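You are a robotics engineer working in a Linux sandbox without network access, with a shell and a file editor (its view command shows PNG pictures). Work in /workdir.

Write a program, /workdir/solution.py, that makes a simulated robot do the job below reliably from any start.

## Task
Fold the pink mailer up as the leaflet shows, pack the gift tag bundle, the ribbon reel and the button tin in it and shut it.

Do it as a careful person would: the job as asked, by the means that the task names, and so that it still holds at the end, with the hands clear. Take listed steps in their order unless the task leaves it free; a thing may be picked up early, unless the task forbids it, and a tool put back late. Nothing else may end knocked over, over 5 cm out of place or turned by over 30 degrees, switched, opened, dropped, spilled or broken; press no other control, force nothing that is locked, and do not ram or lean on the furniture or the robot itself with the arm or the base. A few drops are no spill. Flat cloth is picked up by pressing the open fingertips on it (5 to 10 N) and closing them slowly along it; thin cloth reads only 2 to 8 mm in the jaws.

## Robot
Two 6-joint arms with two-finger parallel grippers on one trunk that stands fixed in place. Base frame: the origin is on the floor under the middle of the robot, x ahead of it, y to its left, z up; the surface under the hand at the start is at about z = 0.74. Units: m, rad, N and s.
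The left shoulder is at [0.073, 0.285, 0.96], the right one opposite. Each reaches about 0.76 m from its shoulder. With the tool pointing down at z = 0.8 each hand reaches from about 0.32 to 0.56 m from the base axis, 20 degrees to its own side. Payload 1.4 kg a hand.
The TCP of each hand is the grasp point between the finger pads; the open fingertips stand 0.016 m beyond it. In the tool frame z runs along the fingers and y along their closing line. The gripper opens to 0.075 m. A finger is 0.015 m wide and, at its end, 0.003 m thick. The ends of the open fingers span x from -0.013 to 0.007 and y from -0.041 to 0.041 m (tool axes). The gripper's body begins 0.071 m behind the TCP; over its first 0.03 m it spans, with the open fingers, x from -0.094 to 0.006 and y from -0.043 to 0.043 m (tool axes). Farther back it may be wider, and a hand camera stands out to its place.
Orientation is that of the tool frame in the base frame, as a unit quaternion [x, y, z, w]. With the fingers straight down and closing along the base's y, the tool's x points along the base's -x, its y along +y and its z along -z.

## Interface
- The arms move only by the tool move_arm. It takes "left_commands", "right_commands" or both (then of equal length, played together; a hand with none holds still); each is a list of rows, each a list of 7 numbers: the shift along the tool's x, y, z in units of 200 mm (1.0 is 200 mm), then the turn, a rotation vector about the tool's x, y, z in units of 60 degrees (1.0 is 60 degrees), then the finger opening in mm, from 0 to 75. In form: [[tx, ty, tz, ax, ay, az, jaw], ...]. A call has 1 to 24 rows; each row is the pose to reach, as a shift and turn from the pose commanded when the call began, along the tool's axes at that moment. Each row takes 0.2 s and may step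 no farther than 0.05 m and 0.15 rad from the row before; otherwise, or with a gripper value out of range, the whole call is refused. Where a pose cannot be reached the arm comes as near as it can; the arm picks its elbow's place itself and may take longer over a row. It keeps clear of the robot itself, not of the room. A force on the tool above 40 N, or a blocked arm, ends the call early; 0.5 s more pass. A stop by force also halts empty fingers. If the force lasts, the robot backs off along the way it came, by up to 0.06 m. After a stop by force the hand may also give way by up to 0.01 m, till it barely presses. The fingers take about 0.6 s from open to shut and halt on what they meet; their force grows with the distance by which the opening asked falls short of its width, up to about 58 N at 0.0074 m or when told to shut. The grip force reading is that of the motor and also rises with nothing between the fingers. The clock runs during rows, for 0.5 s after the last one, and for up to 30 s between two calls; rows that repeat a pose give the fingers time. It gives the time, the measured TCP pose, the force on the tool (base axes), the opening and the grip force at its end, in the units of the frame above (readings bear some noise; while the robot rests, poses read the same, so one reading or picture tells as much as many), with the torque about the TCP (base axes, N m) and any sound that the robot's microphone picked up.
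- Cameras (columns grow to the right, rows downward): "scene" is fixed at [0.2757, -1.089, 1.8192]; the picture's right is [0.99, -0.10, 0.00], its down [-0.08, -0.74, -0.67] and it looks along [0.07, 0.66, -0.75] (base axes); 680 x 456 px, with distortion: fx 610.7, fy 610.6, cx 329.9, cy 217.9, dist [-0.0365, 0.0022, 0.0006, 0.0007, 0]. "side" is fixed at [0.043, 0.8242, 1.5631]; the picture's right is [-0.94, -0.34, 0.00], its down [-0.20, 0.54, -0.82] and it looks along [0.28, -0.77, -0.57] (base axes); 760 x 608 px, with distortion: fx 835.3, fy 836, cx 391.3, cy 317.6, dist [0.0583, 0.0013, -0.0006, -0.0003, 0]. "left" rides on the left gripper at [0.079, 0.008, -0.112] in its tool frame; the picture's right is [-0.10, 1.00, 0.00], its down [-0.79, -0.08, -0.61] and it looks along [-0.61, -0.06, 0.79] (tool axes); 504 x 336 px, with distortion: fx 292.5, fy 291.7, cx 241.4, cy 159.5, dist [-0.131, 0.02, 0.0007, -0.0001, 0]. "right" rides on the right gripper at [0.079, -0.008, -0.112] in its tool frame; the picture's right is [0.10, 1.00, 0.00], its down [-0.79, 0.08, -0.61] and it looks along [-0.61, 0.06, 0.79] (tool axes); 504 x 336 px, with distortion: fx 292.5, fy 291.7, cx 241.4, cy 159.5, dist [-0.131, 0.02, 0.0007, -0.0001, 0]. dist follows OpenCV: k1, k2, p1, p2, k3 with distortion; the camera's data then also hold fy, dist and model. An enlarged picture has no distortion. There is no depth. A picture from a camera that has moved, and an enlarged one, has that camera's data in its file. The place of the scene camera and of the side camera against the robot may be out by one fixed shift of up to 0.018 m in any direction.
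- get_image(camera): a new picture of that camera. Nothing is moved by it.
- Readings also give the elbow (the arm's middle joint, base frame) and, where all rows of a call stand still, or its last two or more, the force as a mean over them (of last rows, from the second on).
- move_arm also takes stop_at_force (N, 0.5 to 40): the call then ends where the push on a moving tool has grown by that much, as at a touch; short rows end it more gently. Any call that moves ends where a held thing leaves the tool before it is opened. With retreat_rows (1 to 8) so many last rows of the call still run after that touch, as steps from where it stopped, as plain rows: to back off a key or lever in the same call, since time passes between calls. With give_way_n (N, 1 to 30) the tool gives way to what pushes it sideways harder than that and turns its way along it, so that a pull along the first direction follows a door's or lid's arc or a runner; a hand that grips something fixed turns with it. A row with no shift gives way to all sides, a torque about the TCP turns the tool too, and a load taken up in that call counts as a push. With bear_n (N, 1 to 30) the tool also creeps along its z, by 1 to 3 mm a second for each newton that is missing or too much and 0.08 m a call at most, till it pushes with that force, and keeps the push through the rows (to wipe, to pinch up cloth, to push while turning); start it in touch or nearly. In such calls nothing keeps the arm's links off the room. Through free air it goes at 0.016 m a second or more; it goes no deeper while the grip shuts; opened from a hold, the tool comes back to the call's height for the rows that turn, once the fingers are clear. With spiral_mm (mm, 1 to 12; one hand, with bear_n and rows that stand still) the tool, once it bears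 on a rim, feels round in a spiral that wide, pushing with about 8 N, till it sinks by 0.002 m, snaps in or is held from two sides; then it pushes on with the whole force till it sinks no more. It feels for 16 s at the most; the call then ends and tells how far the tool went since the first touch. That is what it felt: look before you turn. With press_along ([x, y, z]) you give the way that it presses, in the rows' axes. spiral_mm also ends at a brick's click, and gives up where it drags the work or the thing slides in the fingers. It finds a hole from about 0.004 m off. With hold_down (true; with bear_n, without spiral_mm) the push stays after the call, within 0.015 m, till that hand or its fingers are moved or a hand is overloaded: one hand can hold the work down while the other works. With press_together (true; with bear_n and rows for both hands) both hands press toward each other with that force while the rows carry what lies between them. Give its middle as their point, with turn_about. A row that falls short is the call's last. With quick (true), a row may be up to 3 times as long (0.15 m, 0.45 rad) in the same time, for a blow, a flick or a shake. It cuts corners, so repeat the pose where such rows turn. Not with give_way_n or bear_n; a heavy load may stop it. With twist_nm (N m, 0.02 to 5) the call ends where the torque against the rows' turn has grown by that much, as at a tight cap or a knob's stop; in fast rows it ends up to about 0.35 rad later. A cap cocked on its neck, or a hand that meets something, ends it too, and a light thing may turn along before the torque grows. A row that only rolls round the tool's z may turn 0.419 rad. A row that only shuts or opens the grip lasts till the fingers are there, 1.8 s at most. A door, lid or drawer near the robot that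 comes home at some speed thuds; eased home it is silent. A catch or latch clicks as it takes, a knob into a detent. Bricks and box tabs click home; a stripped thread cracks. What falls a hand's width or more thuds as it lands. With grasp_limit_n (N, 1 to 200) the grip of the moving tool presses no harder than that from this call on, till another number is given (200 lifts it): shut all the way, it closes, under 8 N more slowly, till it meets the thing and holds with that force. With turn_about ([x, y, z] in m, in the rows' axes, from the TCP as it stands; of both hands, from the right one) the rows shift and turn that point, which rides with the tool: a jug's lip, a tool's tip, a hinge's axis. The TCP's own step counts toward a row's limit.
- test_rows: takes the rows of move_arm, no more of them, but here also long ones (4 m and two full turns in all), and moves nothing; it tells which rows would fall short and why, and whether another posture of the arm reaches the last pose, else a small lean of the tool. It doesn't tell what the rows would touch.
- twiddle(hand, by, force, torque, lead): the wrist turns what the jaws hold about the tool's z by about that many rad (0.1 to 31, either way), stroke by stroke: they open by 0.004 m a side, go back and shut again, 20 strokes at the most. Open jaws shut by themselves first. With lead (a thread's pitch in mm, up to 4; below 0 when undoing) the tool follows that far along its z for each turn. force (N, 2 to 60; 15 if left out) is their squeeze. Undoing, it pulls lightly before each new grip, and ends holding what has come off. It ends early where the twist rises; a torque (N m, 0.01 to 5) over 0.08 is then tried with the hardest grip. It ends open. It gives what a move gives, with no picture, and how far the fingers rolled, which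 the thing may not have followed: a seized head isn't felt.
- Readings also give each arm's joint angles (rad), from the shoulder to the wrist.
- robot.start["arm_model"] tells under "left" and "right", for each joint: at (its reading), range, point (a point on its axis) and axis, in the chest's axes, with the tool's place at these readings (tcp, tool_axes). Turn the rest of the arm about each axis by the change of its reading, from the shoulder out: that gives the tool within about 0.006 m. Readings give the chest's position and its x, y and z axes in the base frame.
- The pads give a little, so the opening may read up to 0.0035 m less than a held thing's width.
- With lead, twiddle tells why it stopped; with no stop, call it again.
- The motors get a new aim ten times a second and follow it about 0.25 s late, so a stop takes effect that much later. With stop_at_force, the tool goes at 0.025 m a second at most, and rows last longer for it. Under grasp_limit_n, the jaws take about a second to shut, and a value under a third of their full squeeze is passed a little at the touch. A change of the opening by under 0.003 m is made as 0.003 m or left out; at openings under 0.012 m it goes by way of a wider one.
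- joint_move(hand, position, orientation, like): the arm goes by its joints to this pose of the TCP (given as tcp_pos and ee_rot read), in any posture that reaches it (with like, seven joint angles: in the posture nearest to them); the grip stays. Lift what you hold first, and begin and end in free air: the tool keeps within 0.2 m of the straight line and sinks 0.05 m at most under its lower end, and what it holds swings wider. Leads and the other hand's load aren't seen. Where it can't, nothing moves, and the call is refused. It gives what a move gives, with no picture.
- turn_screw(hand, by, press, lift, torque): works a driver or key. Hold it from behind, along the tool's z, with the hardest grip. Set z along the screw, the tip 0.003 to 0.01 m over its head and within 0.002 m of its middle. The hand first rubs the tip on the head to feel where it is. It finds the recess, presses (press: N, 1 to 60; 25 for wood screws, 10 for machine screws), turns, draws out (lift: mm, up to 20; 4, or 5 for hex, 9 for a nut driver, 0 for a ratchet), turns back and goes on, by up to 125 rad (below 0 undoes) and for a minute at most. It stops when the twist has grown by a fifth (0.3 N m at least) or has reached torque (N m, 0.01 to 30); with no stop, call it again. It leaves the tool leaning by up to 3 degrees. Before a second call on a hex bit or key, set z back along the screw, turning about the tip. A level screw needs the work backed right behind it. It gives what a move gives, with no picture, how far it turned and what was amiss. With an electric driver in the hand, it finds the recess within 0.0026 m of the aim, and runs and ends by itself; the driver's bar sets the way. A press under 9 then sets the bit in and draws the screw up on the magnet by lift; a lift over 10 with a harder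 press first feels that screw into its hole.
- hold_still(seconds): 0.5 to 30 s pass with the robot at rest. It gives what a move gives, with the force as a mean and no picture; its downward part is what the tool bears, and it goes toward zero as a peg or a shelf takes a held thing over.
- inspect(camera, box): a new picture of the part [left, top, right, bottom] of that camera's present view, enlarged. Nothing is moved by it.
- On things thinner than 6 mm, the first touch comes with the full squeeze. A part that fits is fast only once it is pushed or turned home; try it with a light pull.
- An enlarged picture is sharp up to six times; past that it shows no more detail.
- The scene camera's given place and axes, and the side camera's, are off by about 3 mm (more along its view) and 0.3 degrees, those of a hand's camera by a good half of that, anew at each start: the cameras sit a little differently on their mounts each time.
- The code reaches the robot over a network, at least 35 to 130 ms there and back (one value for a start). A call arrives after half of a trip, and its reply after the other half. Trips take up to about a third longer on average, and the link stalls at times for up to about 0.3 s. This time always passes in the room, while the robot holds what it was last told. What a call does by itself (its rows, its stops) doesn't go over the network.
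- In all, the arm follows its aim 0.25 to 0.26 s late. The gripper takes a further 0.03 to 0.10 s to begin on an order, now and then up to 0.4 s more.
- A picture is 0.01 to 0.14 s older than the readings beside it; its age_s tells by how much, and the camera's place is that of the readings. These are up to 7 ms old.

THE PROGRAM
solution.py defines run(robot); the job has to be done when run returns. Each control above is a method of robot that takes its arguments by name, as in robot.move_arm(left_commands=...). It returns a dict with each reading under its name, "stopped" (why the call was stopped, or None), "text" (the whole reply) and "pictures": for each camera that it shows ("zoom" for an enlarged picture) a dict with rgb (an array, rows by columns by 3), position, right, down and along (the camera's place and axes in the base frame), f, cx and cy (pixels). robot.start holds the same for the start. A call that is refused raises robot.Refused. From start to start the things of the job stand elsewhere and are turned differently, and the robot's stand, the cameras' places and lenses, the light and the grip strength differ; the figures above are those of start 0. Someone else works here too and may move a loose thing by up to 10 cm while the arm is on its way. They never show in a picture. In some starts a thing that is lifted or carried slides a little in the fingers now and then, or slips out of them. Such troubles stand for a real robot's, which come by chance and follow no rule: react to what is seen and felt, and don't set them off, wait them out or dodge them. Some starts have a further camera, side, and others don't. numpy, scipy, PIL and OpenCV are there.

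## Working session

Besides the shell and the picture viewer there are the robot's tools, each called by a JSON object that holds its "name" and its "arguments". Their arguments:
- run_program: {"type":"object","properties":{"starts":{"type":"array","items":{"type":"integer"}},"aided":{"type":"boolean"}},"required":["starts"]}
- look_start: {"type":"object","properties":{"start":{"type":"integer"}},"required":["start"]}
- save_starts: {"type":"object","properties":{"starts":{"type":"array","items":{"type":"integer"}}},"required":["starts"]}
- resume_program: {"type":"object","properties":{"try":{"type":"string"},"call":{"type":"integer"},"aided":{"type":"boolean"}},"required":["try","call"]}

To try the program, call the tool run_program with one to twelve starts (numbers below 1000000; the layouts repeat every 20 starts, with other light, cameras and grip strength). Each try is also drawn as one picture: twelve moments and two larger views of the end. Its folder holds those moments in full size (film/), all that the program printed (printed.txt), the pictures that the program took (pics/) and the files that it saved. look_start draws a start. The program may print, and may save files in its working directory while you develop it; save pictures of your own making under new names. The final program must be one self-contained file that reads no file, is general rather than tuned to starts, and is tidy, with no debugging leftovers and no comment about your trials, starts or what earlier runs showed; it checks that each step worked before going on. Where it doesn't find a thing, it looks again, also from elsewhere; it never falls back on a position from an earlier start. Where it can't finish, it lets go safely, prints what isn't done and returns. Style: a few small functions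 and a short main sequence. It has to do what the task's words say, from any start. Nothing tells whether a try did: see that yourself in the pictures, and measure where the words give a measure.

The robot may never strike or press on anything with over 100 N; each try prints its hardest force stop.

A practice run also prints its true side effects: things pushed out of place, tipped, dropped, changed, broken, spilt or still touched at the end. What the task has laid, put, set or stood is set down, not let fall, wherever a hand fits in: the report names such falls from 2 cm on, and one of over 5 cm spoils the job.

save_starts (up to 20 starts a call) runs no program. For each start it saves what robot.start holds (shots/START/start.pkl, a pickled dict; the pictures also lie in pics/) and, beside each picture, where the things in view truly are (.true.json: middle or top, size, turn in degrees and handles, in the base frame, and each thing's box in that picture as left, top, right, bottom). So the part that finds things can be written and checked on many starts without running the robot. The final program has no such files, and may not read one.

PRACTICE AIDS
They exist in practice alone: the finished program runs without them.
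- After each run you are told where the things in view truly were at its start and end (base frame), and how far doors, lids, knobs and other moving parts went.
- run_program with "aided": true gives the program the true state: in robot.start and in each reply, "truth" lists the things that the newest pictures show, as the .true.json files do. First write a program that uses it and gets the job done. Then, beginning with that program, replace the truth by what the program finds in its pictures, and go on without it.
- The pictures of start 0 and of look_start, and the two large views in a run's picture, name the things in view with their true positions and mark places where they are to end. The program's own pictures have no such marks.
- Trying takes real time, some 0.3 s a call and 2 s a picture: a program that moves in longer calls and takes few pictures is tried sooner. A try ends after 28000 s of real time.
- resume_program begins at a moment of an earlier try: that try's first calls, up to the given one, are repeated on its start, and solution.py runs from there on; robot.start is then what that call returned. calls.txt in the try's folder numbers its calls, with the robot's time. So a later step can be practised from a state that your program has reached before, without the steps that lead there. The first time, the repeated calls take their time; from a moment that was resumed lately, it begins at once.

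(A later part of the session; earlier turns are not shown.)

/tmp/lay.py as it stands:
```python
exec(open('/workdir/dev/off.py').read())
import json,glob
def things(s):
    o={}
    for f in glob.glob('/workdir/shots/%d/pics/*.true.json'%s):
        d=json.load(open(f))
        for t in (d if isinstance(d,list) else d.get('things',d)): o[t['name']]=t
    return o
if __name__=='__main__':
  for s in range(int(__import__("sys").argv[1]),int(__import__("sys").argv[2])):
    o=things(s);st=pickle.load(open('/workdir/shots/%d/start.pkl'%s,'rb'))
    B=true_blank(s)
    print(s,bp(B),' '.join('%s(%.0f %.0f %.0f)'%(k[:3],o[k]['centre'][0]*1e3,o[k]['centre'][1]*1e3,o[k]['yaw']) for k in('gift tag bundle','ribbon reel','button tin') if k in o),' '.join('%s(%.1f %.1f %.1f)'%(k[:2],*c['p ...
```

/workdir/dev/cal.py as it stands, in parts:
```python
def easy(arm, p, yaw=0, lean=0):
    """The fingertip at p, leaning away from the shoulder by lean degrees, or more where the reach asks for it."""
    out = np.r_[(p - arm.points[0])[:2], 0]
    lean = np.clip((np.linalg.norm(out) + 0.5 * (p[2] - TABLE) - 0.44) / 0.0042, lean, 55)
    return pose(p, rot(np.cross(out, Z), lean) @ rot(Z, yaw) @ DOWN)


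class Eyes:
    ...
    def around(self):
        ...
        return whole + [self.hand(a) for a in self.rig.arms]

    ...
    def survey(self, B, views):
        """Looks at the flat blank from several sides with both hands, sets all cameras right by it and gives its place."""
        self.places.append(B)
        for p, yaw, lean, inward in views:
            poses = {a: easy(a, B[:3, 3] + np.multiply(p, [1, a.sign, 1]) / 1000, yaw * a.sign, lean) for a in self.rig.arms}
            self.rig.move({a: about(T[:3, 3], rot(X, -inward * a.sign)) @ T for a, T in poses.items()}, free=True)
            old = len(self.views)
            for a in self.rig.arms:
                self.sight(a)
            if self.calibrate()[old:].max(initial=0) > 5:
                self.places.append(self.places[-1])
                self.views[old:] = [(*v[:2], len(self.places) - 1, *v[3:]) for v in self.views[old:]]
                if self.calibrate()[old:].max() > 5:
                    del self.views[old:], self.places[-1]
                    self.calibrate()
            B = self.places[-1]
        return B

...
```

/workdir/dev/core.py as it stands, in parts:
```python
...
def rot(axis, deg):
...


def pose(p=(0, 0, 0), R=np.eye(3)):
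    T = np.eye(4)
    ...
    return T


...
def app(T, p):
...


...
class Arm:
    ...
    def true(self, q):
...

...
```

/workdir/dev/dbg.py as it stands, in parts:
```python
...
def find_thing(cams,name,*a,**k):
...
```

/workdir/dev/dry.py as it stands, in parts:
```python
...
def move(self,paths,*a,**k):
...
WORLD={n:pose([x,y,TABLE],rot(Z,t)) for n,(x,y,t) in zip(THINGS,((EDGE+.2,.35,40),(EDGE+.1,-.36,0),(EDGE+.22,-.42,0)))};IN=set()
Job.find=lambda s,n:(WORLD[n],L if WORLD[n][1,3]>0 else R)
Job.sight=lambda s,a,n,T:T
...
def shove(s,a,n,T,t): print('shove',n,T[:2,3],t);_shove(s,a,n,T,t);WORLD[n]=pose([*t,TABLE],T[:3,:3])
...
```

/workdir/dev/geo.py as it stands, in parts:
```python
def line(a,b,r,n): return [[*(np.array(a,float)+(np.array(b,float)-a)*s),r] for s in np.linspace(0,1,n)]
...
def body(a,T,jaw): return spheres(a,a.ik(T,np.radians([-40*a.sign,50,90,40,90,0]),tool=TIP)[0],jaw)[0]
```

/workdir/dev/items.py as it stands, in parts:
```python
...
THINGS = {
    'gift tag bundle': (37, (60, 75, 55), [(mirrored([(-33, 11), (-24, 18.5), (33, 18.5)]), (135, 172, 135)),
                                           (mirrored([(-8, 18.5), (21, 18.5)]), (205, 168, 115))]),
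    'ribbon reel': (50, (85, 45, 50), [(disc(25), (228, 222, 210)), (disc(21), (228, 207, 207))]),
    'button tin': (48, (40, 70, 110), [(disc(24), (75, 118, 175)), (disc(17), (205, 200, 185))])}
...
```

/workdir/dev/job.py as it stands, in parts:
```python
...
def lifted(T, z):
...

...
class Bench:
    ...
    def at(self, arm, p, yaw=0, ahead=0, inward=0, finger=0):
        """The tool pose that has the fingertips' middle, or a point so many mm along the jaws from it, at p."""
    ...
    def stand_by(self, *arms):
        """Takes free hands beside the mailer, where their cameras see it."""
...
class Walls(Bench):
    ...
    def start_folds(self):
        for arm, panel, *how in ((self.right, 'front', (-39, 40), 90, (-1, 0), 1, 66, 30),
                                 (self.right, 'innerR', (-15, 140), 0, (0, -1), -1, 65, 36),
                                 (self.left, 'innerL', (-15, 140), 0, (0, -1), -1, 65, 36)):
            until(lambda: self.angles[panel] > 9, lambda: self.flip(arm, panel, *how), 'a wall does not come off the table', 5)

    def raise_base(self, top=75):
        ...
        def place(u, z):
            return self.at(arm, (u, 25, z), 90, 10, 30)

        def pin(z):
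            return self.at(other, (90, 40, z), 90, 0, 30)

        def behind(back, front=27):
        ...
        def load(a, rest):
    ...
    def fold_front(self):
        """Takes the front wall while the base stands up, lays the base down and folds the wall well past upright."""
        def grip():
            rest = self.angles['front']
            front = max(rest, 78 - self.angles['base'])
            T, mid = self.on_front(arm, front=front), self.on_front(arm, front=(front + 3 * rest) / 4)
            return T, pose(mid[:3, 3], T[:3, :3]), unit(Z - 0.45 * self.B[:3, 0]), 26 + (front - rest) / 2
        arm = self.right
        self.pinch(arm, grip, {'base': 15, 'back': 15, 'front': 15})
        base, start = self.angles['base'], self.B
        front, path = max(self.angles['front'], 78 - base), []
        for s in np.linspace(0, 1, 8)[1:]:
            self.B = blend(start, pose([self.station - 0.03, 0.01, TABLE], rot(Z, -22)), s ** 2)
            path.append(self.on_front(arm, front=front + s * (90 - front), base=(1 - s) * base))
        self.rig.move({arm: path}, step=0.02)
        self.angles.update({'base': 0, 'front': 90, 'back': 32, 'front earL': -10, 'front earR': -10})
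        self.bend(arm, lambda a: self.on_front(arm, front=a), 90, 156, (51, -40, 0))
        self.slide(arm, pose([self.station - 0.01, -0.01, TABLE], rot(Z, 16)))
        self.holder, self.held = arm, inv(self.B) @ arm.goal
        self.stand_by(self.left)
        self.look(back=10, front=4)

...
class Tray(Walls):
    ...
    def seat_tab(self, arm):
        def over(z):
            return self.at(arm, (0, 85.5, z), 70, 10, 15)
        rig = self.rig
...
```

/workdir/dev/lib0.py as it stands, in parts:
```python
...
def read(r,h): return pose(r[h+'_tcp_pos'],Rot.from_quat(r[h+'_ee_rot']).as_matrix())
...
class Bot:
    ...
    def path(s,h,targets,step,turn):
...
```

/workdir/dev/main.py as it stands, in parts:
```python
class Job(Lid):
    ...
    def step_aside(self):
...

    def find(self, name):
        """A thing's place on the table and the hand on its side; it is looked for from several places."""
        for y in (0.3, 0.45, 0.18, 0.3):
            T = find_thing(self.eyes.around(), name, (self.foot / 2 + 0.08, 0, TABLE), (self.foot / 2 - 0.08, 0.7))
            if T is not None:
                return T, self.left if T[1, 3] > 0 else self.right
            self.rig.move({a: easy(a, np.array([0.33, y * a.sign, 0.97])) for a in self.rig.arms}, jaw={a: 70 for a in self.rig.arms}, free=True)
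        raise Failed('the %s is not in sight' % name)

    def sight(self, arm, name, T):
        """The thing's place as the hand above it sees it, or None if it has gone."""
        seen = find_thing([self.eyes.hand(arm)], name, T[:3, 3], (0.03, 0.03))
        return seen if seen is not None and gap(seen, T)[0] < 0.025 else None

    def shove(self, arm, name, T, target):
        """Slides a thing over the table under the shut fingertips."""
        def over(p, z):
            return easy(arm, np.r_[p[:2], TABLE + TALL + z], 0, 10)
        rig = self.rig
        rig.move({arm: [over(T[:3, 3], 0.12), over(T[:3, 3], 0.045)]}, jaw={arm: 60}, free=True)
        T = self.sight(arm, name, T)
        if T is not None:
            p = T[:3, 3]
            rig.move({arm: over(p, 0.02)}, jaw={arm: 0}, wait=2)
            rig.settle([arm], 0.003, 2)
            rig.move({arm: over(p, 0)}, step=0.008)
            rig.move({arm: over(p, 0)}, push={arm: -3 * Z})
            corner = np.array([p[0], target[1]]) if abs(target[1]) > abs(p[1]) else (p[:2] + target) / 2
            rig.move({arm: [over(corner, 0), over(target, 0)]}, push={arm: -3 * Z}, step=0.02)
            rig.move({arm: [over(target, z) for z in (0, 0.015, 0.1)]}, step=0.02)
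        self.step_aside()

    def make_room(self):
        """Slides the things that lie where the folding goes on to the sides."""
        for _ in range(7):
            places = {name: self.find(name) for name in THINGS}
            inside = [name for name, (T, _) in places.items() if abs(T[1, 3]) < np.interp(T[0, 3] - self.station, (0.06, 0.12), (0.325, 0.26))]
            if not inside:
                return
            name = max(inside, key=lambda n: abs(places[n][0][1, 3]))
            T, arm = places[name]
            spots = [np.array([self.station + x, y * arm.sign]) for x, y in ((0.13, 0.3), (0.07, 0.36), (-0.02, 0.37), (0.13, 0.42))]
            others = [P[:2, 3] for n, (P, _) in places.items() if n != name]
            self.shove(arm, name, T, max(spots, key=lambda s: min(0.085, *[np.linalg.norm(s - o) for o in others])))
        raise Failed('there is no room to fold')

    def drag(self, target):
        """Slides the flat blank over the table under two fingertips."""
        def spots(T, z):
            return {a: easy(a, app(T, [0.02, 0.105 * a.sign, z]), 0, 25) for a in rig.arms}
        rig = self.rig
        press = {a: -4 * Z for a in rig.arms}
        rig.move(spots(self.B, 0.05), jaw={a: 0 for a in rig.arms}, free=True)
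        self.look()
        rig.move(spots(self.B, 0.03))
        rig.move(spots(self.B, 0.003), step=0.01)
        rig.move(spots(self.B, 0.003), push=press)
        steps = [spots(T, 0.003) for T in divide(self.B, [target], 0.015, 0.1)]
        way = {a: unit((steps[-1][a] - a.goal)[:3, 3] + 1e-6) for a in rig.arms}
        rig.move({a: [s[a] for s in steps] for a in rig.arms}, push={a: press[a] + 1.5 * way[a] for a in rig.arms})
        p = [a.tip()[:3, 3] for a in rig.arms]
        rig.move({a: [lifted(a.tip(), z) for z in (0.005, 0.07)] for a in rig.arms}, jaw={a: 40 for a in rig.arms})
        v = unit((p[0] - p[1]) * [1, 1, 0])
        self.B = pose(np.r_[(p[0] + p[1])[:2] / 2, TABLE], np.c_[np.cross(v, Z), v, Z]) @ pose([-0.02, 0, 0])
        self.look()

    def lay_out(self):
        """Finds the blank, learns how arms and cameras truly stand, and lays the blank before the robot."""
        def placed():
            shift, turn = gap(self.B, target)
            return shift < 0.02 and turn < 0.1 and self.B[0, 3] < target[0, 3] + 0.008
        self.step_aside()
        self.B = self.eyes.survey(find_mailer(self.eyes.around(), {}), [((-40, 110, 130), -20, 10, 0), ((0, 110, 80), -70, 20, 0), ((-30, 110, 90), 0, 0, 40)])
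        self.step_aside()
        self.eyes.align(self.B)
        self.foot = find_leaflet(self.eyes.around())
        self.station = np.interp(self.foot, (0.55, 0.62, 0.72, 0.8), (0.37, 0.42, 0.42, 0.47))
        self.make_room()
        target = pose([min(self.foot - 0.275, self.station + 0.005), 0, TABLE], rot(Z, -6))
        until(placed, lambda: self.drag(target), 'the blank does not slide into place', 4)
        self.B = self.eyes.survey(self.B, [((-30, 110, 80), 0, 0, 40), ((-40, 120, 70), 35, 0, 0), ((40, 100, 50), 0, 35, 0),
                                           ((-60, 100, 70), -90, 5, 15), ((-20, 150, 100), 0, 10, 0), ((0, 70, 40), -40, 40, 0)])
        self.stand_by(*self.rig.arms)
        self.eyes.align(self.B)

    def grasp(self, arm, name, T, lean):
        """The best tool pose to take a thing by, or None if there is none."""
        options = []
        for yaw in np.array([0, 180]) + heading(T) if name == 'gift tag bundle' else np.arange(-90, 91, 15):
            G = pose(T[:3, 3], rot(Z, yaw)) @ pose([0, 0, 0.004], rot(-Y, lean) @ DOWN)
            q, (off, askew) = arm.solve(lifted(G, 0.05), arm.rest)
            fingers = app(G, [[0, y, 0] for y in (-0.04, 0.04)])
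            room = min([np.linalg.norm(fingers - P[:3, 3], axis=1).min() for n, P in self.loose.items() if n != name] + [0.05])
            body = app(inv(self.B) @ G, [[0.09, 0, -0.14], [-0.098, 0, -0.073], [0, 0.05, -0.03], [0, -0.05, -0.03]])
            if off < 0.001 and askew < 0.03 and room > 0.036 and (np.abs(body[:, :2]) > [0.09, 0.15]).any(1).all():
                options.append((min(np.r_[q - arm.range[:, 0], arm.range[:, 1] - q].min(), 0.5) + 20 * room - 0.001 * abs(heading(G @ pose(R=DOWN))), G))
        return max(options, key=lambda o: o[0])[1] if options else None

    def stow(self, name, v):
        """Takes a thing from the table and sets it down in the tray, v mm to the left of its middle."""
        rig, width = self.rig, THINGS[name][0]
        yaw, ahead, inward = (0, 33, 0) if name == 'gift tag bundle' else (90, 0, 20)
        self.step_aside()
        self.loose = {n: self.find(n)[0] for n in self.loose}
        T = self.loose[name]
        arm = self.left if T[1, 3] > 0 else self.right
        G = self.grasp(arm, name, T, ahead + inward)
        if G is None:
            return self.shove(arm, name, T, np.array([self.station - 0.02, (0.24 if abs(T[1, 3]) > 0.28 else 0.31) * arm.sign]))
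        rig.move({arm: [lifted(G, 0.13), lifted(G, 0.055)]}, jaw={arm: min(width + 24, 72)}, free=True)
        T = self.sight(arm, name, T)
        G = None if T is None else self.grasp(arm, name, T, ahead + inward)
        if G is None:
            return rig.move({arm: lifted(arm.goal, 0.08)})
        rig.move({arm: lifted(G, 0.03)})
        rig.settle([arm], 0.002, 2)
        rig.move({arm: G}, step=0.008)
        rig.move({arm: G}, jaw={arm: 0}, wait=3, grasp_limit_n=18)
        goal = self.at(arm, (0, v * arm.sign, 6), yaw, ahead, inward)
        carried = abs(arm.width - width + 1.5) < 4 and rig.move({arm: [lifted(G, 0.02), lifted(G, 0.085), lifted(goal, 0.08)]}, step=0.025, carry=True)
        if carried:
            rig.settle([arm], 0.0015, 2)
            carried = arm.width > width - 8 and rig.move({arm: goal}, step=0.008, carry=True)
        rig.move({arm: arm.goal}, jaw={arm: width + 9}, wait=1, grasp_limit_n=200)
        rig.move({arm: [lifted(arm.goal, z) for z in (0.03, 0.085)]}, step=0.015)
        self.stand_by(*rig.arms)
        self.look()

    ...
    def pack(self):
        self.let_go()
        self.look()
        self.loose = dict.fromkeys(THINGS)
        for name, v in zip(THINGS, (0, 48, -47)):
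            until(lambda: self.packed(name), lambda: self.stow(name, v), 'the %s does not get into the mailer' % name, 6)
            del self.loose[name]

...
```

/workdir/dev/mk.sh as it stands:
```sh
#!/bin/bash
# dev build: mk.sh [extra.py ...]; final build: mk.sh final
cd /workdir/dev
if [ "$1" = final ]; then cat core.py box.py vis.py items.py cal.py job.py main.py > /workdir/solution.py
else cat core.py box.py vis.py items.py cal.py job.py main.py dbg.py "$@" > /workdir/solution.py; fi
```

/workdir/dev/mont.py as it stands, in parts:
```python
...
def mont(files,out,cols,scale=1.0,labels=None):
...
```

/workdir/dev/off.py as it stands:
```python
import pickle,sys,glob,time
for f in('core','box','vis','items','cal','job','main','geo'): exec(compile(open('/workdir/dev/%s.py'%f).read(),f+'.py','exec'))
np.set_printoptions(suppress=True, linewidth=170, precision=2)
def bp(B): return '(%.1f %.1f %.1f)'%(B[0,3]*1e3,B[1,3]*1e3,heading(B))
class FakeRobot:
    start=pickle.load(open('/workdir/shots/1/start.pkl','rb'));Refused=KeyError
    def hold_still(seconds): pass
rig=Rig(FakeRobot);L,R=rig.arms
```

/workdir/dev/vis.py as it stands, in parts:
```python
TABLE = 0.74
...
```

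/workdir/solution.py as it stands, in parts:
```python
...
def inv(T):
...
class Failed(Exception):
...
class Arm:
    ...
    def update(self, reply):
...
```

```bash
cd /workdir/dev; (for f in 0.56 0.605; do echo == $f; python3 dry.py $f; done) > /tmp/a.txt & (for f in 0.705 0.77; do echo == $f; python3 dry.py $f; done) > /tmp/b.txt; wait; cat /tmp/a.txt /tmp/b.txt; python3 lay.py 0 20
```

```text
== 0.56
lay_out/step_aside         slab=-0(Rcam)
survey                     arms=14(finger/finger) slab=-35(Lcam)
drag                       slab=-37(Lcam)
lay_out/stand_by           slab=-6(Rcam)
flip                       slab=-25(Rcam)
flip/stand_by              slab=8(Rcam)
raise_base                 arms=14(rail/finger) slab=-49(Rcyl) box=14(Rfinger:front)
raise_base/stand_by        slab=-9(Rfinger)
fold_front/pinch           slab=-10(Rrail)
fold_front                 slab=9(Rrail) boxleaf=-38()
fold_front/bend            table=-7(Rrail)
let_go/release             arms=4(finger/finger)
fold_back/bend             slab=-16(Lj4)
fold_ear                   joint=8(LJ3) slab=-19(Rcam)
seat_tab                   arms=12(rail/finger) box=-1(Rfinger:flap)
stow                       slab=9(Rcam)
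stow/stand_by              box=-4(Rfinger:flap)
start_flap                 arms=3(finger/finger) joint=9(RJ4)
fold_flap                  arms=8(j5/finger)
rows 2250.0 -> 450.0 s
== 0.605
lay_out/step_aside         slab=13(Lcam)
survey                     arms=10(finger/finger) slab=-2(Rcam)
drag                       slab=-20(Lcam)
raise_base                 arms=14(rail/finger) slab=-23(Rrail) box=14(Rfinger:front)
fold_front                 boxleaf=-26()
fold_front/bend            table=-7(Rrail)
let_go/release             arms=4(finger/finger)
fold_back/bend             slab=14(Lj4)
fold_ear                   slab=14(Rcam)
seat_tab                   arms=12(rail/finger) box=-1(Rfinger:flap)
stow                       slab=-12(Rcam)
stow/stand_by              box=-4(Rfinger:flap)
start_flap                 arms=3(finger/finger)
fold_flap                  arms=11(j5/finger) joint=9(RJ4)
rows 2244.0 -> 448.8 s
== 0.705
survey                     arms=3(finger/finger)
flip                       joint=9(RJ4)
raise_base                 arms=14(rail/finger) box=14(Rfinger:front)
fold_front/bend            table=-7(Rrail)
let_go/release             arms=4(finger/finger)
seat_tab                   arms=12(rail/finger) box=-1(Rfinger:flap)
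stow/stand_by              box=-4(Rfinger:flap)
start_flap                 arms=3(finger/finger)
fold_flap                  arms=12(j5/finger) joint=9(RJ4)
rows 2250.0 -> 450.0 s
== 0.77
FAILED left hand cannot reach [0.55 0.03 0.86] [ 23.62  68.1   23.77  75.56  61.6  -69.02] (np.float64(0.017226245379520493), np.float64(0.12488614643514699)) ['<module>', 'fold_walls', 'until', 'raise_base', 'move', 'move', 'plan']
survey                     arms=1(finger/finger)
flip                       joint=9(RJ4) askew=2(R)
raise_base                 jump=4(R) arms=14(rail/finger) box=14(Rfinger:front)
rows 492.0 -> 98.4 sTraceback (most recent call last):
  File "/workdir/dev/lay.py", line 12, in <module>
    B=true_blank(s)
      ^^^^^^^^^^
NameError: name 'true_blank' is not defined
```

```bash
cd /workdir/dev; python3 - <<'E'
s=open('job.py').read()
s=s.replace('''            return self.at(arm, (u, 25, z), 90, 10, 30)
''','''            return self.at(arm, (u, 25, z), 90, np.interp(self.B[0, 3] + u / 1000, (0.165, 0.26), (-15, 10)), 30)
''')
s=s.replace('''            return self.at(other, (90, 40, z), 90, 0, 30)
''','''            return self.at(other, (90, 40, z), 90, np.interp(self.B[0, 3] + z / 2000, (0.42, 0.52), (0, 20)), 30)
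''')
s=s.replace('''        for arm, panel, *how in ((self.right, 'front', (-39, 40), 90, (-1, 0), 1, 66, 30),
                                 (self.right, 'innerR', (-15, 140), 0, (0, -1), -1, 65, 36),
                                 (self.left, 'innerL', (-15, 140), 0, (0, -1), -1, 65, 36)):''','''        u = np.interp(self.B[0, 3], (0.29, 0.36), (22, -15))
        for arm, panel, *how in ((self.right, 'front', (-39, 40), 90, (-1, 0), 1, 66, 30),
                                 (self.right, 'innerR', (u, 140), 0, (0, -1), -1, 65, 36),
                                 (self.left, 'innerL', (u, 140), 0, (0, -1), -1, 65, 36)):''')
s=s.replace("pose([self.station - 0.03, 0.01, TABLE], rot(Z, -22))","pose([min(self.station - 0.03, self.foot - 0.195), 0.01, TABLE], rot(Z, -22))")
s=s.replace("pose([self.station - 0.01, -0.01, TABLE], rot(Z, 16))","pose([min(self.station - 0.015, self.foot - 0.18), -0.02, TABLE], rot(Z, 17))")
s=s.replace("return self.at(arm, (0, 85.5, z), 70, 10, 15)","return self.at(arm, (0, 85.5, z), 80, 14, 22)")
open('job.py','w').write(s)
m=open('main.py').read()
m=m.replace("self.station = np.interp(self.foot, (0.55, 0.62, 0.72, 0.8), (0.37, 0.42, 0.42, 0.47))","self.station = np.interp(self.foot, (0.55, 0.62, 0.72, 0.8), (0.4, 0.42, 0.42, 0.46))")
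m=m.replace("easy(a, app(T, [0.02, 0.105 * a.sign, z]), 0, 25)","easy(a, app(T, [0.02, 0.105 * a.sign, z]), -50 * a.sign, 20)")
m=m.replace("((0, 70, 40), -40, 40, 0)","((0, 90, 40), -40, 40, 0)")
m=m.replace('''        rig.move({arm: [lifted(arm.goal, z) for z in (0.03, 0.085)]}, step=0.015)
        self.stand_by(*rig.arms)''','''        rig.move({arm: [lifted(arm.goal, 0.03), lifted(arm.goal, 0.085), self.at(arm, (-15, 150, 110), yaw, ahead, inward)]}, step=0.02)
        self.stand_by(*rig.arms)''')
open('main.py','w').write(m)
c=open('cal.py').read()
c=c.replace('''            poses = {a: easy(a, B[:3, 3] + np.multiply(p, [1, a.sign, 1]) / 1000, yaw * a.sign, lean) for a in self.rig.arms}
''','''            centre = np.r_[max(B[0, 3], 0.36), B[1:3, 3]]
            poses = {a: easy(a, centre + np.multiply(p, [1, a.sign, 1]) / 1000, yaw * a.sign, lean) for a in self.rig.arms}
''')
open('cal.py','w').write(c)
E
cat > lay.py <<'E'
import json,glob,sys
for s in range(int(sys.argv[1]),int(sys.argv[2])):
    D={};cams=[]
    for f in sorted(glob.glob('/workdir/shots/%d/pics/*.true.json'%s)):
        d=json.load(open(f));cams.append(f.split('_')[-1][:-10])
        for t in (d if isinstance(d,list) else d.get('things',d)): D[t['name']]=t
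    g=lambda n:'(%3.0f %4.0f %4.0f)'%(D[n]['centre'][0]*1e3,D[n]['centre'][1]*1e3,(D[n].get('yaw',0)+(90 if 'mailer' in n else 0)+180)%360-180) if n in D else '-'
    print('%2d'%s,'side' if 'side' in cams else '    ','box',g('pink mailer'),'tag',g('gift tag bundle'),'reel',g('ribbon reel'),'tin',g('button tin'),[g(n) for n in D if 'leaf' in n])
E
python3 lay.py 0 20
(for f in 0.56 0.605; do echo == $f; python3 dry.py $f; done) > /tmp/a.txt & (for f in 0.655 0.77; do echo == $f; python3 dry.py $f; done) > /tmp/b.txt; wait; cat /tmp/a.txt /tmp/b.txt
```

```text
 0 side box (334 -105   -4) tag (321  162  -96) reel (456 -371  135) tin (429 -527  -59) []
 1 side box (405  -36  -13) tag (417  226 -166) reel (456 -340 -132) tin (591 -317  127) []
 2 side box (323  -71    2) tag (275  243   82) reel (437 -261   76) tin (340 -343  172) []
 3 side box (390  101    1) tag (385  432  170) reel (351 -343  -16) tin (357 -256   14) []
 4 side box (348 -109   -4) tag (567  125  178) reel (420 -372 -167) tin (452 -490  101) []
 5 side box (342 -164   33) tag (496  128 -170) reel (336 -568  -93) tin (550 -472  -31) []
 6 side box (325 -115   13) tag (388   77  170) reel (343 -409   61) tin (423 -360   21) []
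 7 side box (439 -230   -9) tag (649   13 -175) reel (337 -422  146) tin (465 -520   70) []
 8 side box (397  -25   10) tag (633  280   -7) reel (592 -249  -82) tin (410 -328  -14) []
 9 side box (492   74  -44) tag (577  423  -75) reel (420 -248  -19) tin (509 -257 -154) []
10 side box (298  -41   -8) tag (481  214 -106) reel (518 -230   39) tin (461 -326   74) []
11 side box (339  -37    8) tag (522  272 -171) reel (521 -421  140) tin (308 -310   10) []
12 side box (432   24   23) tag (373  300  -13) reel (617 -293 -128) tin (396 -285  -16) []
13 side box (382    0  -28) tag (508  306   60) reel (377 -276  -35) tin (462 -257   83) []
14 side box (426 -118   10) tag (508  200  -51) reel (472 -445   38) tin (360 -365  -28) []
15 side box (335  102   10) tag (433  305   99) reel (457 -144   95) tin (476 -279  139) []
16 side box (388  -94   -1) tag (528  182  -65) reel (420 -431   16) tin (571 -375  -22) []
17 side box (398   20  -16) tag (631  214   74) reel (407 -301  -34) tin (663 -326   83) []
18 side box (274   33   16) tag (354  294  140) reel (241 -234  152) tin (258 -353   28) []
19 side box (366   72    1) tag (468  291  164) reel (290 -251  -34) tin (565 -272 -165) []
== 0.56
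survey                     arms=6(finger/finger)
drag                       slab=-17(Lcam)
lay_out/stand_by           slab=13(Rcam)
flip                       slab=-21(Rfinger)
flip/stand_by              slab=11(Rcam)
raise_base                 arms=14(rail/finger) slab=-31(Rrail) box=14(Rfinger:front)
raise_base/stand_by        slab=-9(Rfinger)
fold_front/pinch           slab=-10(Rrail)
fold_front                 slab=10(Rrail) boxleaf=-54()
fold_front/bend            table=-7(Rrail)
fold_front/stand_by        boxleaf=6()
fold_back/pinch            boxleaf=6()
let_go/release             arms=4(finger/finger) boxleaf=6()
let_go/stand_by            boxleaf=6()
fold_back/bend             slab=-6(Lj4) boxleaf=6()
fold_back/release          boxleaf=6()
fold_ear                   slab=7(Rcam) leaf=-3(Lj5)
seat_tab                   arms=13(finger/finger) box=8(Rfinger:flap)
stow                       slab=9(Rcam)
start_flap                 arms=3(finger/finger)
fold_flap                  jump=9(L) arms=10(j5/finger) joint=9(RJ4)
rows 2280.0 -> 456.0 s
== 0.605
survey                     arms=6(finger/finger)
raise_base                 arms=14(rail/finger) slab=-5(Rrail) box=14(Rfinger:front)
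fold_front                 boxleaf=-32()
fold_front/bend            table=-7(Rrail)
let_go/release             arms=4(finger/finger)
fold_back/bend             slab=13(Lj4)
seat_tab                   arms=13(finger/finger) box=8(Rfinger:flap)
stow                       slab=-12(Rcam)
start_flap                 arms=3(finger/finger)
fold_flap                  arms=11(j5/finger) joint=9(RJ4)
rows 2273.0 -> 454.6 s
== 0.655
survey                     arms=6(finger/finger)
flip                       joint=9(RJ4)
raise_base                 arms=14(rail/finger) box=14(Rfinger:front)
fold_front                 boxleaf=8()
fold_front/bend            table=-7(Rrail)
let_go/release             arms=4(finger/finger)
seat_tab                   arms=13(finger/finger) box=8(Rfinger:flap)
start_flap                 arms=3(finger/finger)
fold_flap                  arms=12(j5/finger) joint=9(RJ4)
rows 2275.0 -> 455.0 s
== 0.77
survey                     arms=1(finger/finger)
flip                       joint=9(RJ4) askew=3(R)
raise_base                 arms=9(rail/finger) box=14(Rfinger:front)
fold_front/bend            table=-7(Rrail)
let_go/release             arms=4(finger/finger)
fold_ear                   joint=9(LJ4)
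seat_tab                   arms=13(finger/finger) box=8(Rfinger:flap)
start_flap                 arms=3(finger/finger)
start_flap/pinch           joint=9(RJ4)
fold_flap                  jump=4(L) arms=14(j5/finger) joint=9(RJ4)
rows 2284.0 -> 456.8 s
```

```bash
cd /workdir/dev; cat > /tmp/sw.py <<'E'
import pickle,cv2,numpy as np,sys
sys.path.insert(0,'/workdir/dev')
from mont import mont
ims=[]
for foot in('0.605','0.705'):
    SW=pickle.load(open('/tmp/swept_%s.pkl'%foot,'rb'));im=np.full((600,1100,3),255,np.uint8)
    P=lambda x,y:(int(550-y*1000),int(780-x*1000))
    cols=[(200,200,200),(0,200,255),(0,0,255),(0,180,0),(255,0,0),None,(255,0,255),(0,0,0)]
    for (n,S),c in zip(SW.items(),cols):
        if c is None or n.startswith('lay'): continue
        for x,y,z,r in S: cv2.circle(im,P(x,y),int(r*1000)+1,c,1)
    for y in np.arange(-.5,.51,.1): cv2.line(im,P(.18,y),P(.78,y),(180,180,180));cv2.putText(im,'%.1f'%y,P(.19,y),0,.5,0)
    for x in np.arange(.2,.8,.1): cv2.line(im,P(x,-.55),P(x,.55),(180,180,180));cv2.putText(im,'%.1f'%x,P(x,.55),0,.5,0)
    f=float(foot);cv2.line(im,P(f,.2),P(f,-.2),0,3);cv2.line(im,P(f-.405,.5),P(f-.405,-.5),0,3)
    ims.append(im)
mont(ims,'/tmp/m.png',1,0.8)
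E
python3 dry.py 0.705 >/dev/null; python3 /tmp/sw.py
```

```text
(no output)
```

View /tmp/m.png

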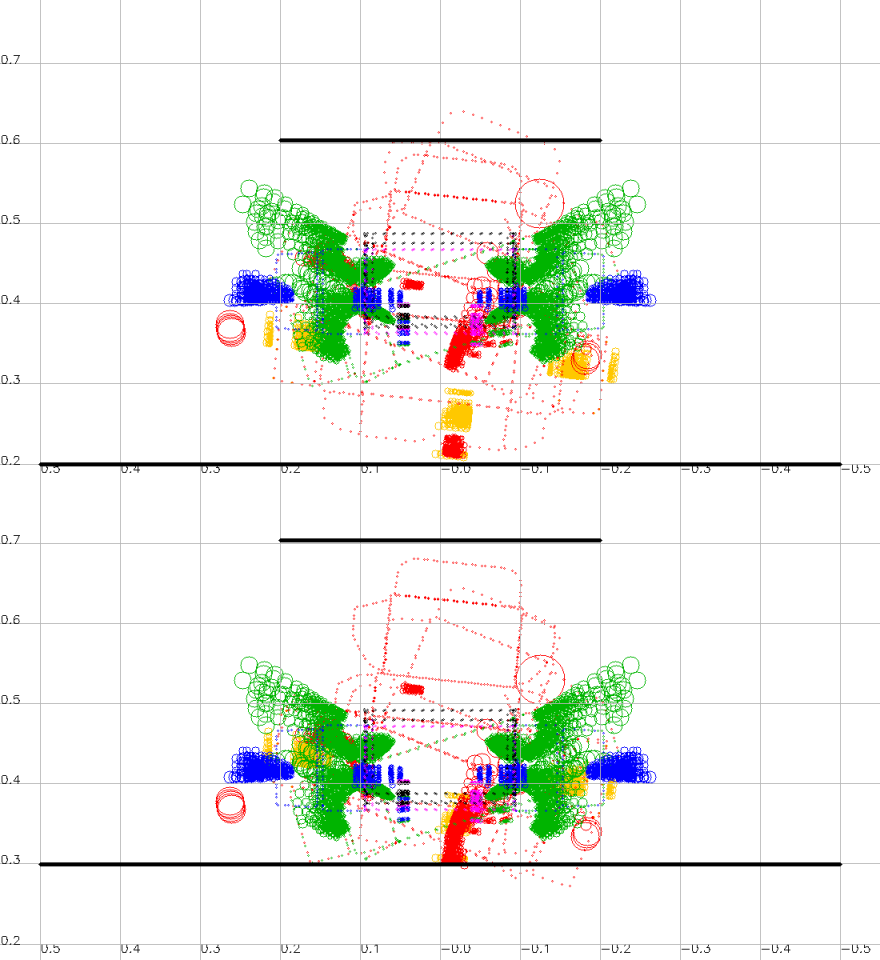

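```bash
cd /workdir/dev; python3 - <<'E'
m=open('main.py').read()
a=m.index("    def make_room(self):");b=m.index("    def drag(self")
m=m[:a]+'''    def put_aside(self, name, y=0.33):
        """Slides a thing to a free spot within easy reach, so far to its own side."""
        T = self.loose[name]
        arm = self.left if T[1, 3] > 0 else self.right
        others = [P[:2, 3] for n, P in self.loose.items() if n != name]

        def room(spot):
            way = np.linspace(T[:2, 3], spot, 8)[2:]
            return min([0.085] + [np.linalg.norm(way - p, axis=1).min() for p in others]) - 0.05 * np.linalg.norm(spot - T[:2, 3])
        self.shove(arm, name, T, max((np.array([x, y * arm.sign]) for x in np.linspace(max(self.foot - 0.355, 0.3), 0.52, 9)), key=room))

    def make_room(self):
        """Slides the things that lie where the folding goes on to the sides."""
        for _ in range(7):
            self.find()
            inside = [name for name, T in self.loose.items()
                      if abs(T[1, 3]) < np.interp(T[0, 3] - self.station, (-0.16, -0.12, 0.16, 0.2), (0.26, 0.3, 0.3, 0.25))]
            if not inside:
                return
            self.put_aside(max(inside, key=lambda name: abs(self.loose[name][1, 3])))
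        raise Failed('there is no room to fold')

'''+m[b:]
a=m.index("    def find(self, name):");b=m.index("    def sight(self")
m=m[:a]+'''    def find(self):
        """Finds the things that are still to be packed; they are looked for from several places."""
        self.step_aside()
        missing = list(self.loose)
        for y in (0.45, 0.18, 0.3, 0.55, 0.3):
            cams = self.eyes.around()
            self.loose.update({name: find_thing(cams, name, (self.foot / 2 + 0.08, 0, TABLE), (self.foot / 2 - 0.08, 0.7)) for name in missing})
            missing = [name for name in missing if self.loose[name] is None]
            if not missing:
                return
            self.rig.move({a: easy(a, np.array([0.33, y * a.sign, 0.97])) for a in self.rig.arms}, free=True)
        raise Failed('the %s is not in sight' % missing[0])

'''+m[b:]
m=m.replace('''            corner = np.array([p[0], target[1]]) if abs(target[1]) > abs(p[1]) else (p[:2] + target) / 2
            rig.move({arm: [over(corner, 0), over(target, 0)]}, push={arm: -3 * Z}, step=0.02)
            rig.move({arm: [over(target, z) for z in (0, 0.015, 0.1)]}, step=0.02)
        self.step_aside()
''','''            rig.move({arm: [over(s, 0) for s in np.linspace(p[:2], target, 6)[1:]]}, push={arm: -3 * Z}, step=0.02)
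            rig.move({arm: [over(target, z) for z in (0, 0.015, 0.1)]}, step=0.02)
''')
m=m.replace('''        self.step_aside()
        self.loose = {n: self.find(n)[0] for n in self.loose}
''','''        self.find()
''')
m=m.replace("return self.shove(arm, name, T, np.array([self.station - 0.02, (0.24 if abs(T[1, 3]) > 0.28 else 0.31) * arm.sign]))","return self.put_aside(name, 0.25 if abs(T[1, 3]) > 0.29 else 0.33)")
m=m.replace('''            body = app(inv(self.B) @ G, [[0.09, 0, -0.14], [-0.098, 0, -0.073], [0, 0.05, -0.03], [0, -0.05, -0.03]])
            if off < 0.001 and askew < 0.03 and room > 0.036 and (np.abs(body[:, :2]) > [0.09, 0.15]).any(1).all():''','''            body = app(G, [[0.09, 0, -0.14], [-0.098, 0, -0.073], [-0.044, 0, -0.19], [0, 0.05, -0.03], [0, -0.05, -0.03]])
            clear = (np.abs(app(inv(self.B), body)[:, :2]) > [0.09, 0.15]).any(1).all() and body[:, 0].min() > 0.2
            if off < 0.001 and askew < 0.03 and room > 0.036 and clear:''')
m=m.replace('''        self.loose = dict.fromkeys(THINGS)
        for name, v in zip''','''        for name, v in zip''')
m=m.replace('''        self.make_room()
''','''        self.loose = dict.fromkeys(THINGS)
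        self.make_room()
''')
open('main.py','w').write(m)
d=open('dry.py').read()
d=d.replace("Job.find=lambda s,n:(WORLD[n],L if WORLD[n][1,3]>0 else R)","find_thing=lambda c,n,*a:WORLD[n]")
open('dry.py','w').write(d)
E
python3 dry.py 0.605; ./mk.sh; python3 -c "
import ast;ast.parse(open('/workdir/solution.py').read())"
```

```text
survey                     arms=6(finger/finger)
raise_base                 arms=14(rail/finger) slab=-5(Rrail) box=14(Rfinger:front)
fold_front                 boxleaf=-32()
fold_front/bend            table=-7(Rrail)
let_go/release             arms=4(finger/finger)
fold_back/bend             slab=13(Lj4)
seat_tab                   arms=13(finger/finger) box=8(Rfinger:flap)
stow                       slab=9(Rcam)
start_flap                 arms=3(finger/finger)
fold_flap                  arms=11(j5/finger) joint=9(RJ4)
rows 2283.5 -> 456.70000000000005 s
```

{"name": "run_program", "arguments": {"starts": [13,1,6], "aided": true}}

```text
start 13: the program ran to its end; ended at 525 s after 359 calls; force stops 0; side effects: mailer front is still touched; picture: runs/063_start13/film.png
truly, at the start (base frame, m): pink mailer middle [0.382, 0.0, 0.741], turned -118.0 degrees; gift tag bundle middle [0.508, 0.306, 0.748], turned 60.0 degrees; pink mailer inside top [0.386, -0.002, 0.743], turned -118.0 degrees; ribbon reel middle [0.377, -0.276, 0.748], turned -35.0 degrees; button tin middle [0.462, -0.257, 0.748], turned 83.0 degrees; pink mailer front wall middle [0.314, 0.037, 0.741], turned to 0.0 degrees (shut 90.0, open 0.0); pink mailer left front ear middle [0.368, 0.135, 0.741], turned to -0.0 degrees (shut 90.0, open 0.0); pink mailer right inner wall middle [0.297, -0.158, 0.741], turned to 0.0 degrees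 (shut 90.0, open 0.0); pink mailer right back ear middle [0.397, -0.135, 0.741], turned to 0.0 degrees (shut 90.0, open 0.0); pink mailer right wall top middle [0.311, -0.132, 0.741], turned to 0.0 degrees (shut 90.0, open 0.0); pink mailer left outer wall middle [0.439, 0.105, 0.741], turned to -0.0 degrees (shut 90.0, open 0.0); pink mailer right lid wing middle [0.471, -0.163, 0.741], turned to 0.0 degrees (shut 90.0, open 0.0); pink mailer right outer wall middle [0.325, -0.106, 0.741], turned to -0.0 degrees (shut 90.0, open 0.0); pink mailer left wall top middle [0.453, 0.132, 0.741], turned to -0.0 degrees (shut 90.0, open 0.0); pink mailer right front ear middle [0.262, -0.063, 0.741], turned to -0.0 degrees (shut 90.0, open 0.0); pink mailer left inner wall middle [0.467, 0.157, 0.741], turned to 0.0 degrees (shut 90.0, open 0.0)
truly, at the end (base frame, m): pink mailer middle [0.416, 0.001, 0.741], turned -90.0 degrees; gift tag bundle middle [0.508, 0.306, 0.748], turned 60.0 degrees; ribbon reel middle [0.379, -0.321, 0.748], turned -34.0 degrees; button tin middle [0.485, -0.329, 0.748], turned 83.0 degrees; pink mailer right front ear middle [0.386, -0.089, 0.767], turned to 89.4 degrees (shut 90.0, open 0.0); pink mailer front wall middle [0.364, 0.001, 0.768], turned to 89.8 degrees (shut 90.0, open 0.0); pink mailer right inner wall middle [0.415, -0.086, 0.769], turned to 93.8 degrees (shut 90.0, open 0.0); pink mailer right wall top middle [0.415, -0.09, 0.795], turned to 85.4 degrees (shut 90.0, open 0.0); pink mailer right outer wall middle [0.415, -0.093, 0.768], turned to 89.5 degrees (shut 90.0, open 0.0); pink mailer right back ear middle [0.445, -0.09, 0.767], turned to 89.4 degrees (shut 90.0, open 0.0); pink mailer back wall middle [0.468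, 0.0, 0.768], turned to 88.6 degrees (shut 90.0, open 0.0); pink mailer left wall top middle [0.416, 0.128, 0.785], turned to 50.1 degrees (shut 90.0, open 0.0); pink mailer lid middle [0.469, 0.0, 0.844], turned to 0.9 degrees (shut 90.0, open 0.0); pink mailer right lid wing middle [0.468, -0.101, 0.845], turned to 1.0 degrees (shut 90.0, open 0.0); pink mailer left inner wall middle [0.416, 0.103, 0.796], turned to 63.2 degrees (shut 90.0, open 0.0); pink mailer left front ear middle [0.387, 0.091, 0.767], turned to 89.0 degrees (shut 90.0, open 0.0)
truly, parts that move: pink mailer front wall turns from 90 (shut) to 0 (open) degrees: 0 at the start, 0 to 153.9 on the way, 89.8 at the end; pink mailer left front ear turns from 90 (shut) to 0 (open) degrees: -0 at the start, -50 to 159.9 on the way, 89 at the end; pink mailer right inner wall turns from 90 (shut) to 0 (open) degrees: 0 at the start, -0.3 to 108 on the way, 93.8 at the end; pink mailer right back ear turns from 90 (shut) to 0 (open) degrees: 0 at the start, -21.4 to 155.6 on the way, 89.4 at the end; pink mailer right wall top turns from 90 (shut) to 0 (open) degrees: 0 at the start, -0.9 to 98.6 on the way, 85.4 at the end; pink mailer left outer wall turns from 90 (shut) to 0 (open) degrees: -0 at the start, -0.2 to 90.1 on the way, 49.3 at the end; pink mailer right lid wing turns from 90 (shut) to 0 (open) degrees: 0 at the start, 0 to 3.1 on the way, 1 at the end; pink mailer right outer wall turns from 90 (shut) to 0 (open) degrees: -0 at the start, -0.2 to 90.1 on the way, 89.5 at the end
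FAILED the left side wall does not lock @ fold_sides

start 1: the program ran to its end; ended at 477 s after 339 calls; force stops 0; side effects: mailer front is still touched; picture: runs/063_start1/film.png
truly, at the start (base frame, m): pink mailer middle [0.405, -0.036, 0.741], turned -103.0 degrees; gift tag bundle middle [0.417, 0.226, 0.748], turned -166.0 degrees; pink mailer inside top [0.409, -0.037, 0.743], turned -103.0 degrees; ribbon reel middle [0.456, -0.34, 0.748], turned -132.0 degrees; button tin middle [0.591, -0.317, 0.748], turned 127.0 degrees; pink mailer front wall middle [0.329, -0.019, 0.741], turned to 0.0 degrees (shut 90.0, open 0.0); pink mailer right inner wall middle [0.366, -0.211, 0.741], turned to 0.0 degrees (shut 90.0, open 0.0); pink mailer left front ear middle [0.354, 0.09, 0.741], turned to -0.0 degrees (shut 90.0, open 0.0); pink mailer right wall top middle [0.372, -0.183, 0.741], turned to -0.0 degrees (shut 90.0, open 0.0); pink mailer right outer wall middle [0.379, -0.154, 0.741], turned to -0.0 degrees (shut 90.0, open 0.0); pink mailer right front ear middle [0.306, -0.129, 0.741], turned to -0.0 degrees (shut 90.0, open 0.0); pink mailer left outer wall middle [0.431, 0.081, 0.741], turned to -0.0 degrees (shut 90.0, open 0.0); pink mailer right back ear middle [0.455, -0.163, 0.741], turned to 0.0 degrees (shut 90.0, open 0.0); pink mailer left wall top middle [0.437, 0.11, 0.741], turned to -0.0 degrees (shut 90.0, open 0.0); pink mailer left inner wall middle [0.444, 0.138, 0.741], turned to -0.0 degrees (shut 90.0, open 0.0); pink mailer right lid wing middle [0.534, -0.169, 0.741], turned to 0.0 degrees (shut 90.0, open 0.0)
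truly, at the end (base frame, m): pink mailer middle [0.434, -0.006, 0.742], turned -90.0 degrees; gift tag bundle middle [0.419, 0.32, 0.748], turned -165.0 degrees; pink mailer inside top [0.438, -0.006, 0.743], turned -90.0 degrees; ribbon reel middle [0.456, -0.34, 0.748], turned -132.0 degrees; button tin middle [0.591, -0.317, 0.748], turned 127.0 degrees; pink mailer front wall middle [0.382, -0.005, 0.768], turned to 89.8 degrees (shut 90.0, open 0.0); pink mailer right inner wall middle [0.434, -0.092, 0.769], turned to 87.1 degrees (shut 90.0, open 0.0); pink mailer right wall top middle [0.434, -0.096, 0.794], turned to 92.2 degrees (shut 90.0, open 0.0); pink mailer right outer wall middle [0.434, -0.099, 0.768], turned to 89.5 degrees (shut 90.0, open 0.0); pink mailer right back ear middle [0.463, -0.096, 0.767], turned to 89.4 degrees (shut 90.0, open 0.0); pink mailer back wall middle [0.486, -0.006, 0.768], turned to 88.6 degrees (shut 90.0, open 0.0); pink mailer left wall top middle [0.435, 0.122, 0.785], turned to 49.4 degrees (shut 90.0, open 0.0); pink mailer lid middle [0.487, -0.006, 0.844], turned to 0.7 degrees (shut 90.0, open 0.0); pink mailer right lid wing middle [0.487, -0.107, 0.845], turned to -0.0 degrees (shut 90.0, open 0.0); pink mailer left inner wall middle [0.435, 0.097, 0.797], turned to 62.8 degrees (shut 90.0, open 0.0); pink mailer left front ear middle [0.405, 0.085, 0.767], turned to 89.0 degrees (shut 90.0, open 0.0)
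truly, parts that move: pink mailer front wall turns from 90 (shut) to 0 (open) degrees: 0 at the start, 0 to 153.8 on the way, 89.8 at the end; pink mailer right inner wall turns from 90 (shut) to 0 (open) degrees: 0 at the start, -0.1 to 106.3 on the way, 87.1 at the end; pink mailer left front ear turns from 90 (shut) to 0 (open) degrees: -0 at the start, -50.9 to 161 on the way, 89 at the end; pink mailer right wall top turns from 90 (shut) to 0 (open) degrees: -0 at the start, -1.3 to 92.4 on the way, 92.2 at the end; pink mailer right outer wall turns from 90 (shut) to 0 (open) degrees: -0 at the start, -0.2 to 89.8 on the way, 89.5 at the end; pink mailer right front ear turns from 90 (shut) to 0 (open) degrees: -0 at the start, -50.9 to 159.8 on the way, 89.4 at the end; pink mailer left outer wall turns from 90 (shut) to 0 (open) degrees: -0 at the start, -0.2 to 90.3 on the way, 48.7 at the end; pink mailer right back ear turns from 90 (shut) to 0 (open) degrees: 0 at the start, -21.6 to 151.8 on the way, 89.4 at the end
FAILED the left side wall does not lock @ fold_sides

start 6: the program ran to its end; ended at 119 s after 102 calls; force stops 0; side effects: none; picture: runs/063_start6/film.png
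truly, at the start (base frame, m): pink mailer middle [0.325, -0.115, 0.741], turned -77.0 degrees; gift tag bundle middle [0.388, 0.077, 0.748], turned 170.0 degrees; pink mailer inside top [0.328, -0.114, 0.743], turned -77.0 degrees; ribbon reel middle [0.343, -0.409, 0.748], turned 61.0 degrees; button tin middle [0.423, -0.36, 0.748], turned 21.0 degrees; pink mailer left outer wall middle [0.297, 0.002, 0.741], turned to -0.0 degrees (shut 90.0, open 0.0); pink mailer right front ear middle [0.275, -0.242, 0.741], turned to -0.0 degrees (shut 90.0, open 0.0); pink mailer left wall top middle [0.291, 0.031, 0.741], turned to -0.0 degrees (shut 90.0, open 0.0); pink mailer left front ear middle [0.225, -0.023, 0.741], turned to -0.0 degrees (shut 90.0, open 0.0); pink mailer left inner wall middle [0.284, 0.059, 0.741], turned to -0.0 degrees (shut 90.0, open 0.0); pink mailer right wall top middle [0.358, -0.261, 0.741], turned to -0.0 degrees (shut 90.0, open 0.0); pink mailer right inner wall middle [0.365, -0.289, 0.741], turned to 0.0 degrees (shut 90.0, open 0.0); pink mailer right outer wall middle [0.352, -0.232, 0.741], turned to -0.0 degrees (shut 90.0, open 0.0); pink mailer left back ear middle [0.374, 0.012, 0.741], turned to 0.0 degrees (shut 90.0, open 0.0); pink mailer front wall middle [0.249, -0.132, 0.741], turned to 0.0 degrees (shut 90.0, open 0.0); pink mailer back wall middle [0.401, -0.097, 0.741], turned to -0.0 degrees (shut 90.0, open 0.0)
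truly, at the end (base frame, m): pink mailer middle [0.319, -0.02, 0.742], turned -92.0 degrees; gift tag bundle middle [0.387, 0.317, 0.748], turned 171.0 degrees; pink mailer inside top [0.323, -0.02, 0.743], turned -92.0 degrees; ribbon reel middle [0.343, -0.409, 0.748], turned 61.0 degrees; button tin middle [0.423, -0.36, 0.748], turned 21.0 degrees; pink mailer front wall middle [0.241, -0.017, 0.744], turned to 6.2 degrees (shut 90.0, open 0.0); pink mailer right front ear middle [0.238, -0.129, 0.744], turned to 0.2 degrees (shut 90.0, open 0.0); pink mailer right outer wall middle [0.314, -0.14, 0.742], turned to 0.3 degrees (shut 90.0, open 0.0); pink mailer right wall top middle [0.312, -0.17, 0.742], turned to 0.1 degrees (shut 90.0, open 0.0); pink mailer left inner wall middle [0.326, 0.159, 0.742], turned to 0.1 degrees (shut 90.0, open 0.0); pink mailer left front ear middle [0.247, 0.095, 0.744], turned to 0.0 degrees (shut 90.0, open 0.0); pink mailer left wall top middle [0.325, 0.13, 0.742], turned to 0.3 degrees (shut 90.0, open 0.0); pink mailer right inner wall middle [0.311, -0.199, 0.742], turned to 0.0 degrees (shut 90.0, open 0.0); pink mailer back wall middle [0.397, -0.023, 0.742], turned to -0.0 degrees (shut 90.0, open 0.0); pink mailer right back ear middle [0.391, -0.135, 0.742], turned to 0.2 degrees (shut 90.0, open 0.0); pink mailer left outer wall middle [0.324, 0.1, 0.742], turned to 0.1 degrees (shut 90.0, open 0.0)
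truly, parts that move: pink mailer left outer wall turns from 90 (shut) to 0 (open) degrees: -0 at the start, -0 to 0.1 on the way, 0.1 at the end; pink mailer right front ear turns from 90 (shut) to 0 (open) degrees: -0 at the start, -0 to 0.2 on the way, 0.2 at the end; pink mailer left wall top turns from 90 (shut) to 0 (open) degrees: -0 at the start, -0 to 0.3 on the way, 0.3 at the end; pink mailer left front ear turns from 90 (shut) to 0 (open) degrees: -0 at the start, -0 to -0 on the way, 0 at the end; pink mailer left inner wall turns from 90 (shut) to 0 (open) degrees: -0 at the start, -0 to 0.1 on the way, 0.1 at the end; pink mailer right wall top turns from 90 (shut) to 0 (open) degrees: -0 at the start, -0 to 0.1 on the way, 0.1 at the end; pink mailer right inner wall turns from 90 (shut) to 0 (open) degrees: 0 at the start, 0 to 0 on the way, 0 at the end; pink mailer right outer wall turns from 90 (shut) to 0 (open) degrees: -0 at the start, -0 to 0.4 on the way, 0.3 at the end
FAILED a move was cut short @ start_folds/flip/move/play
```

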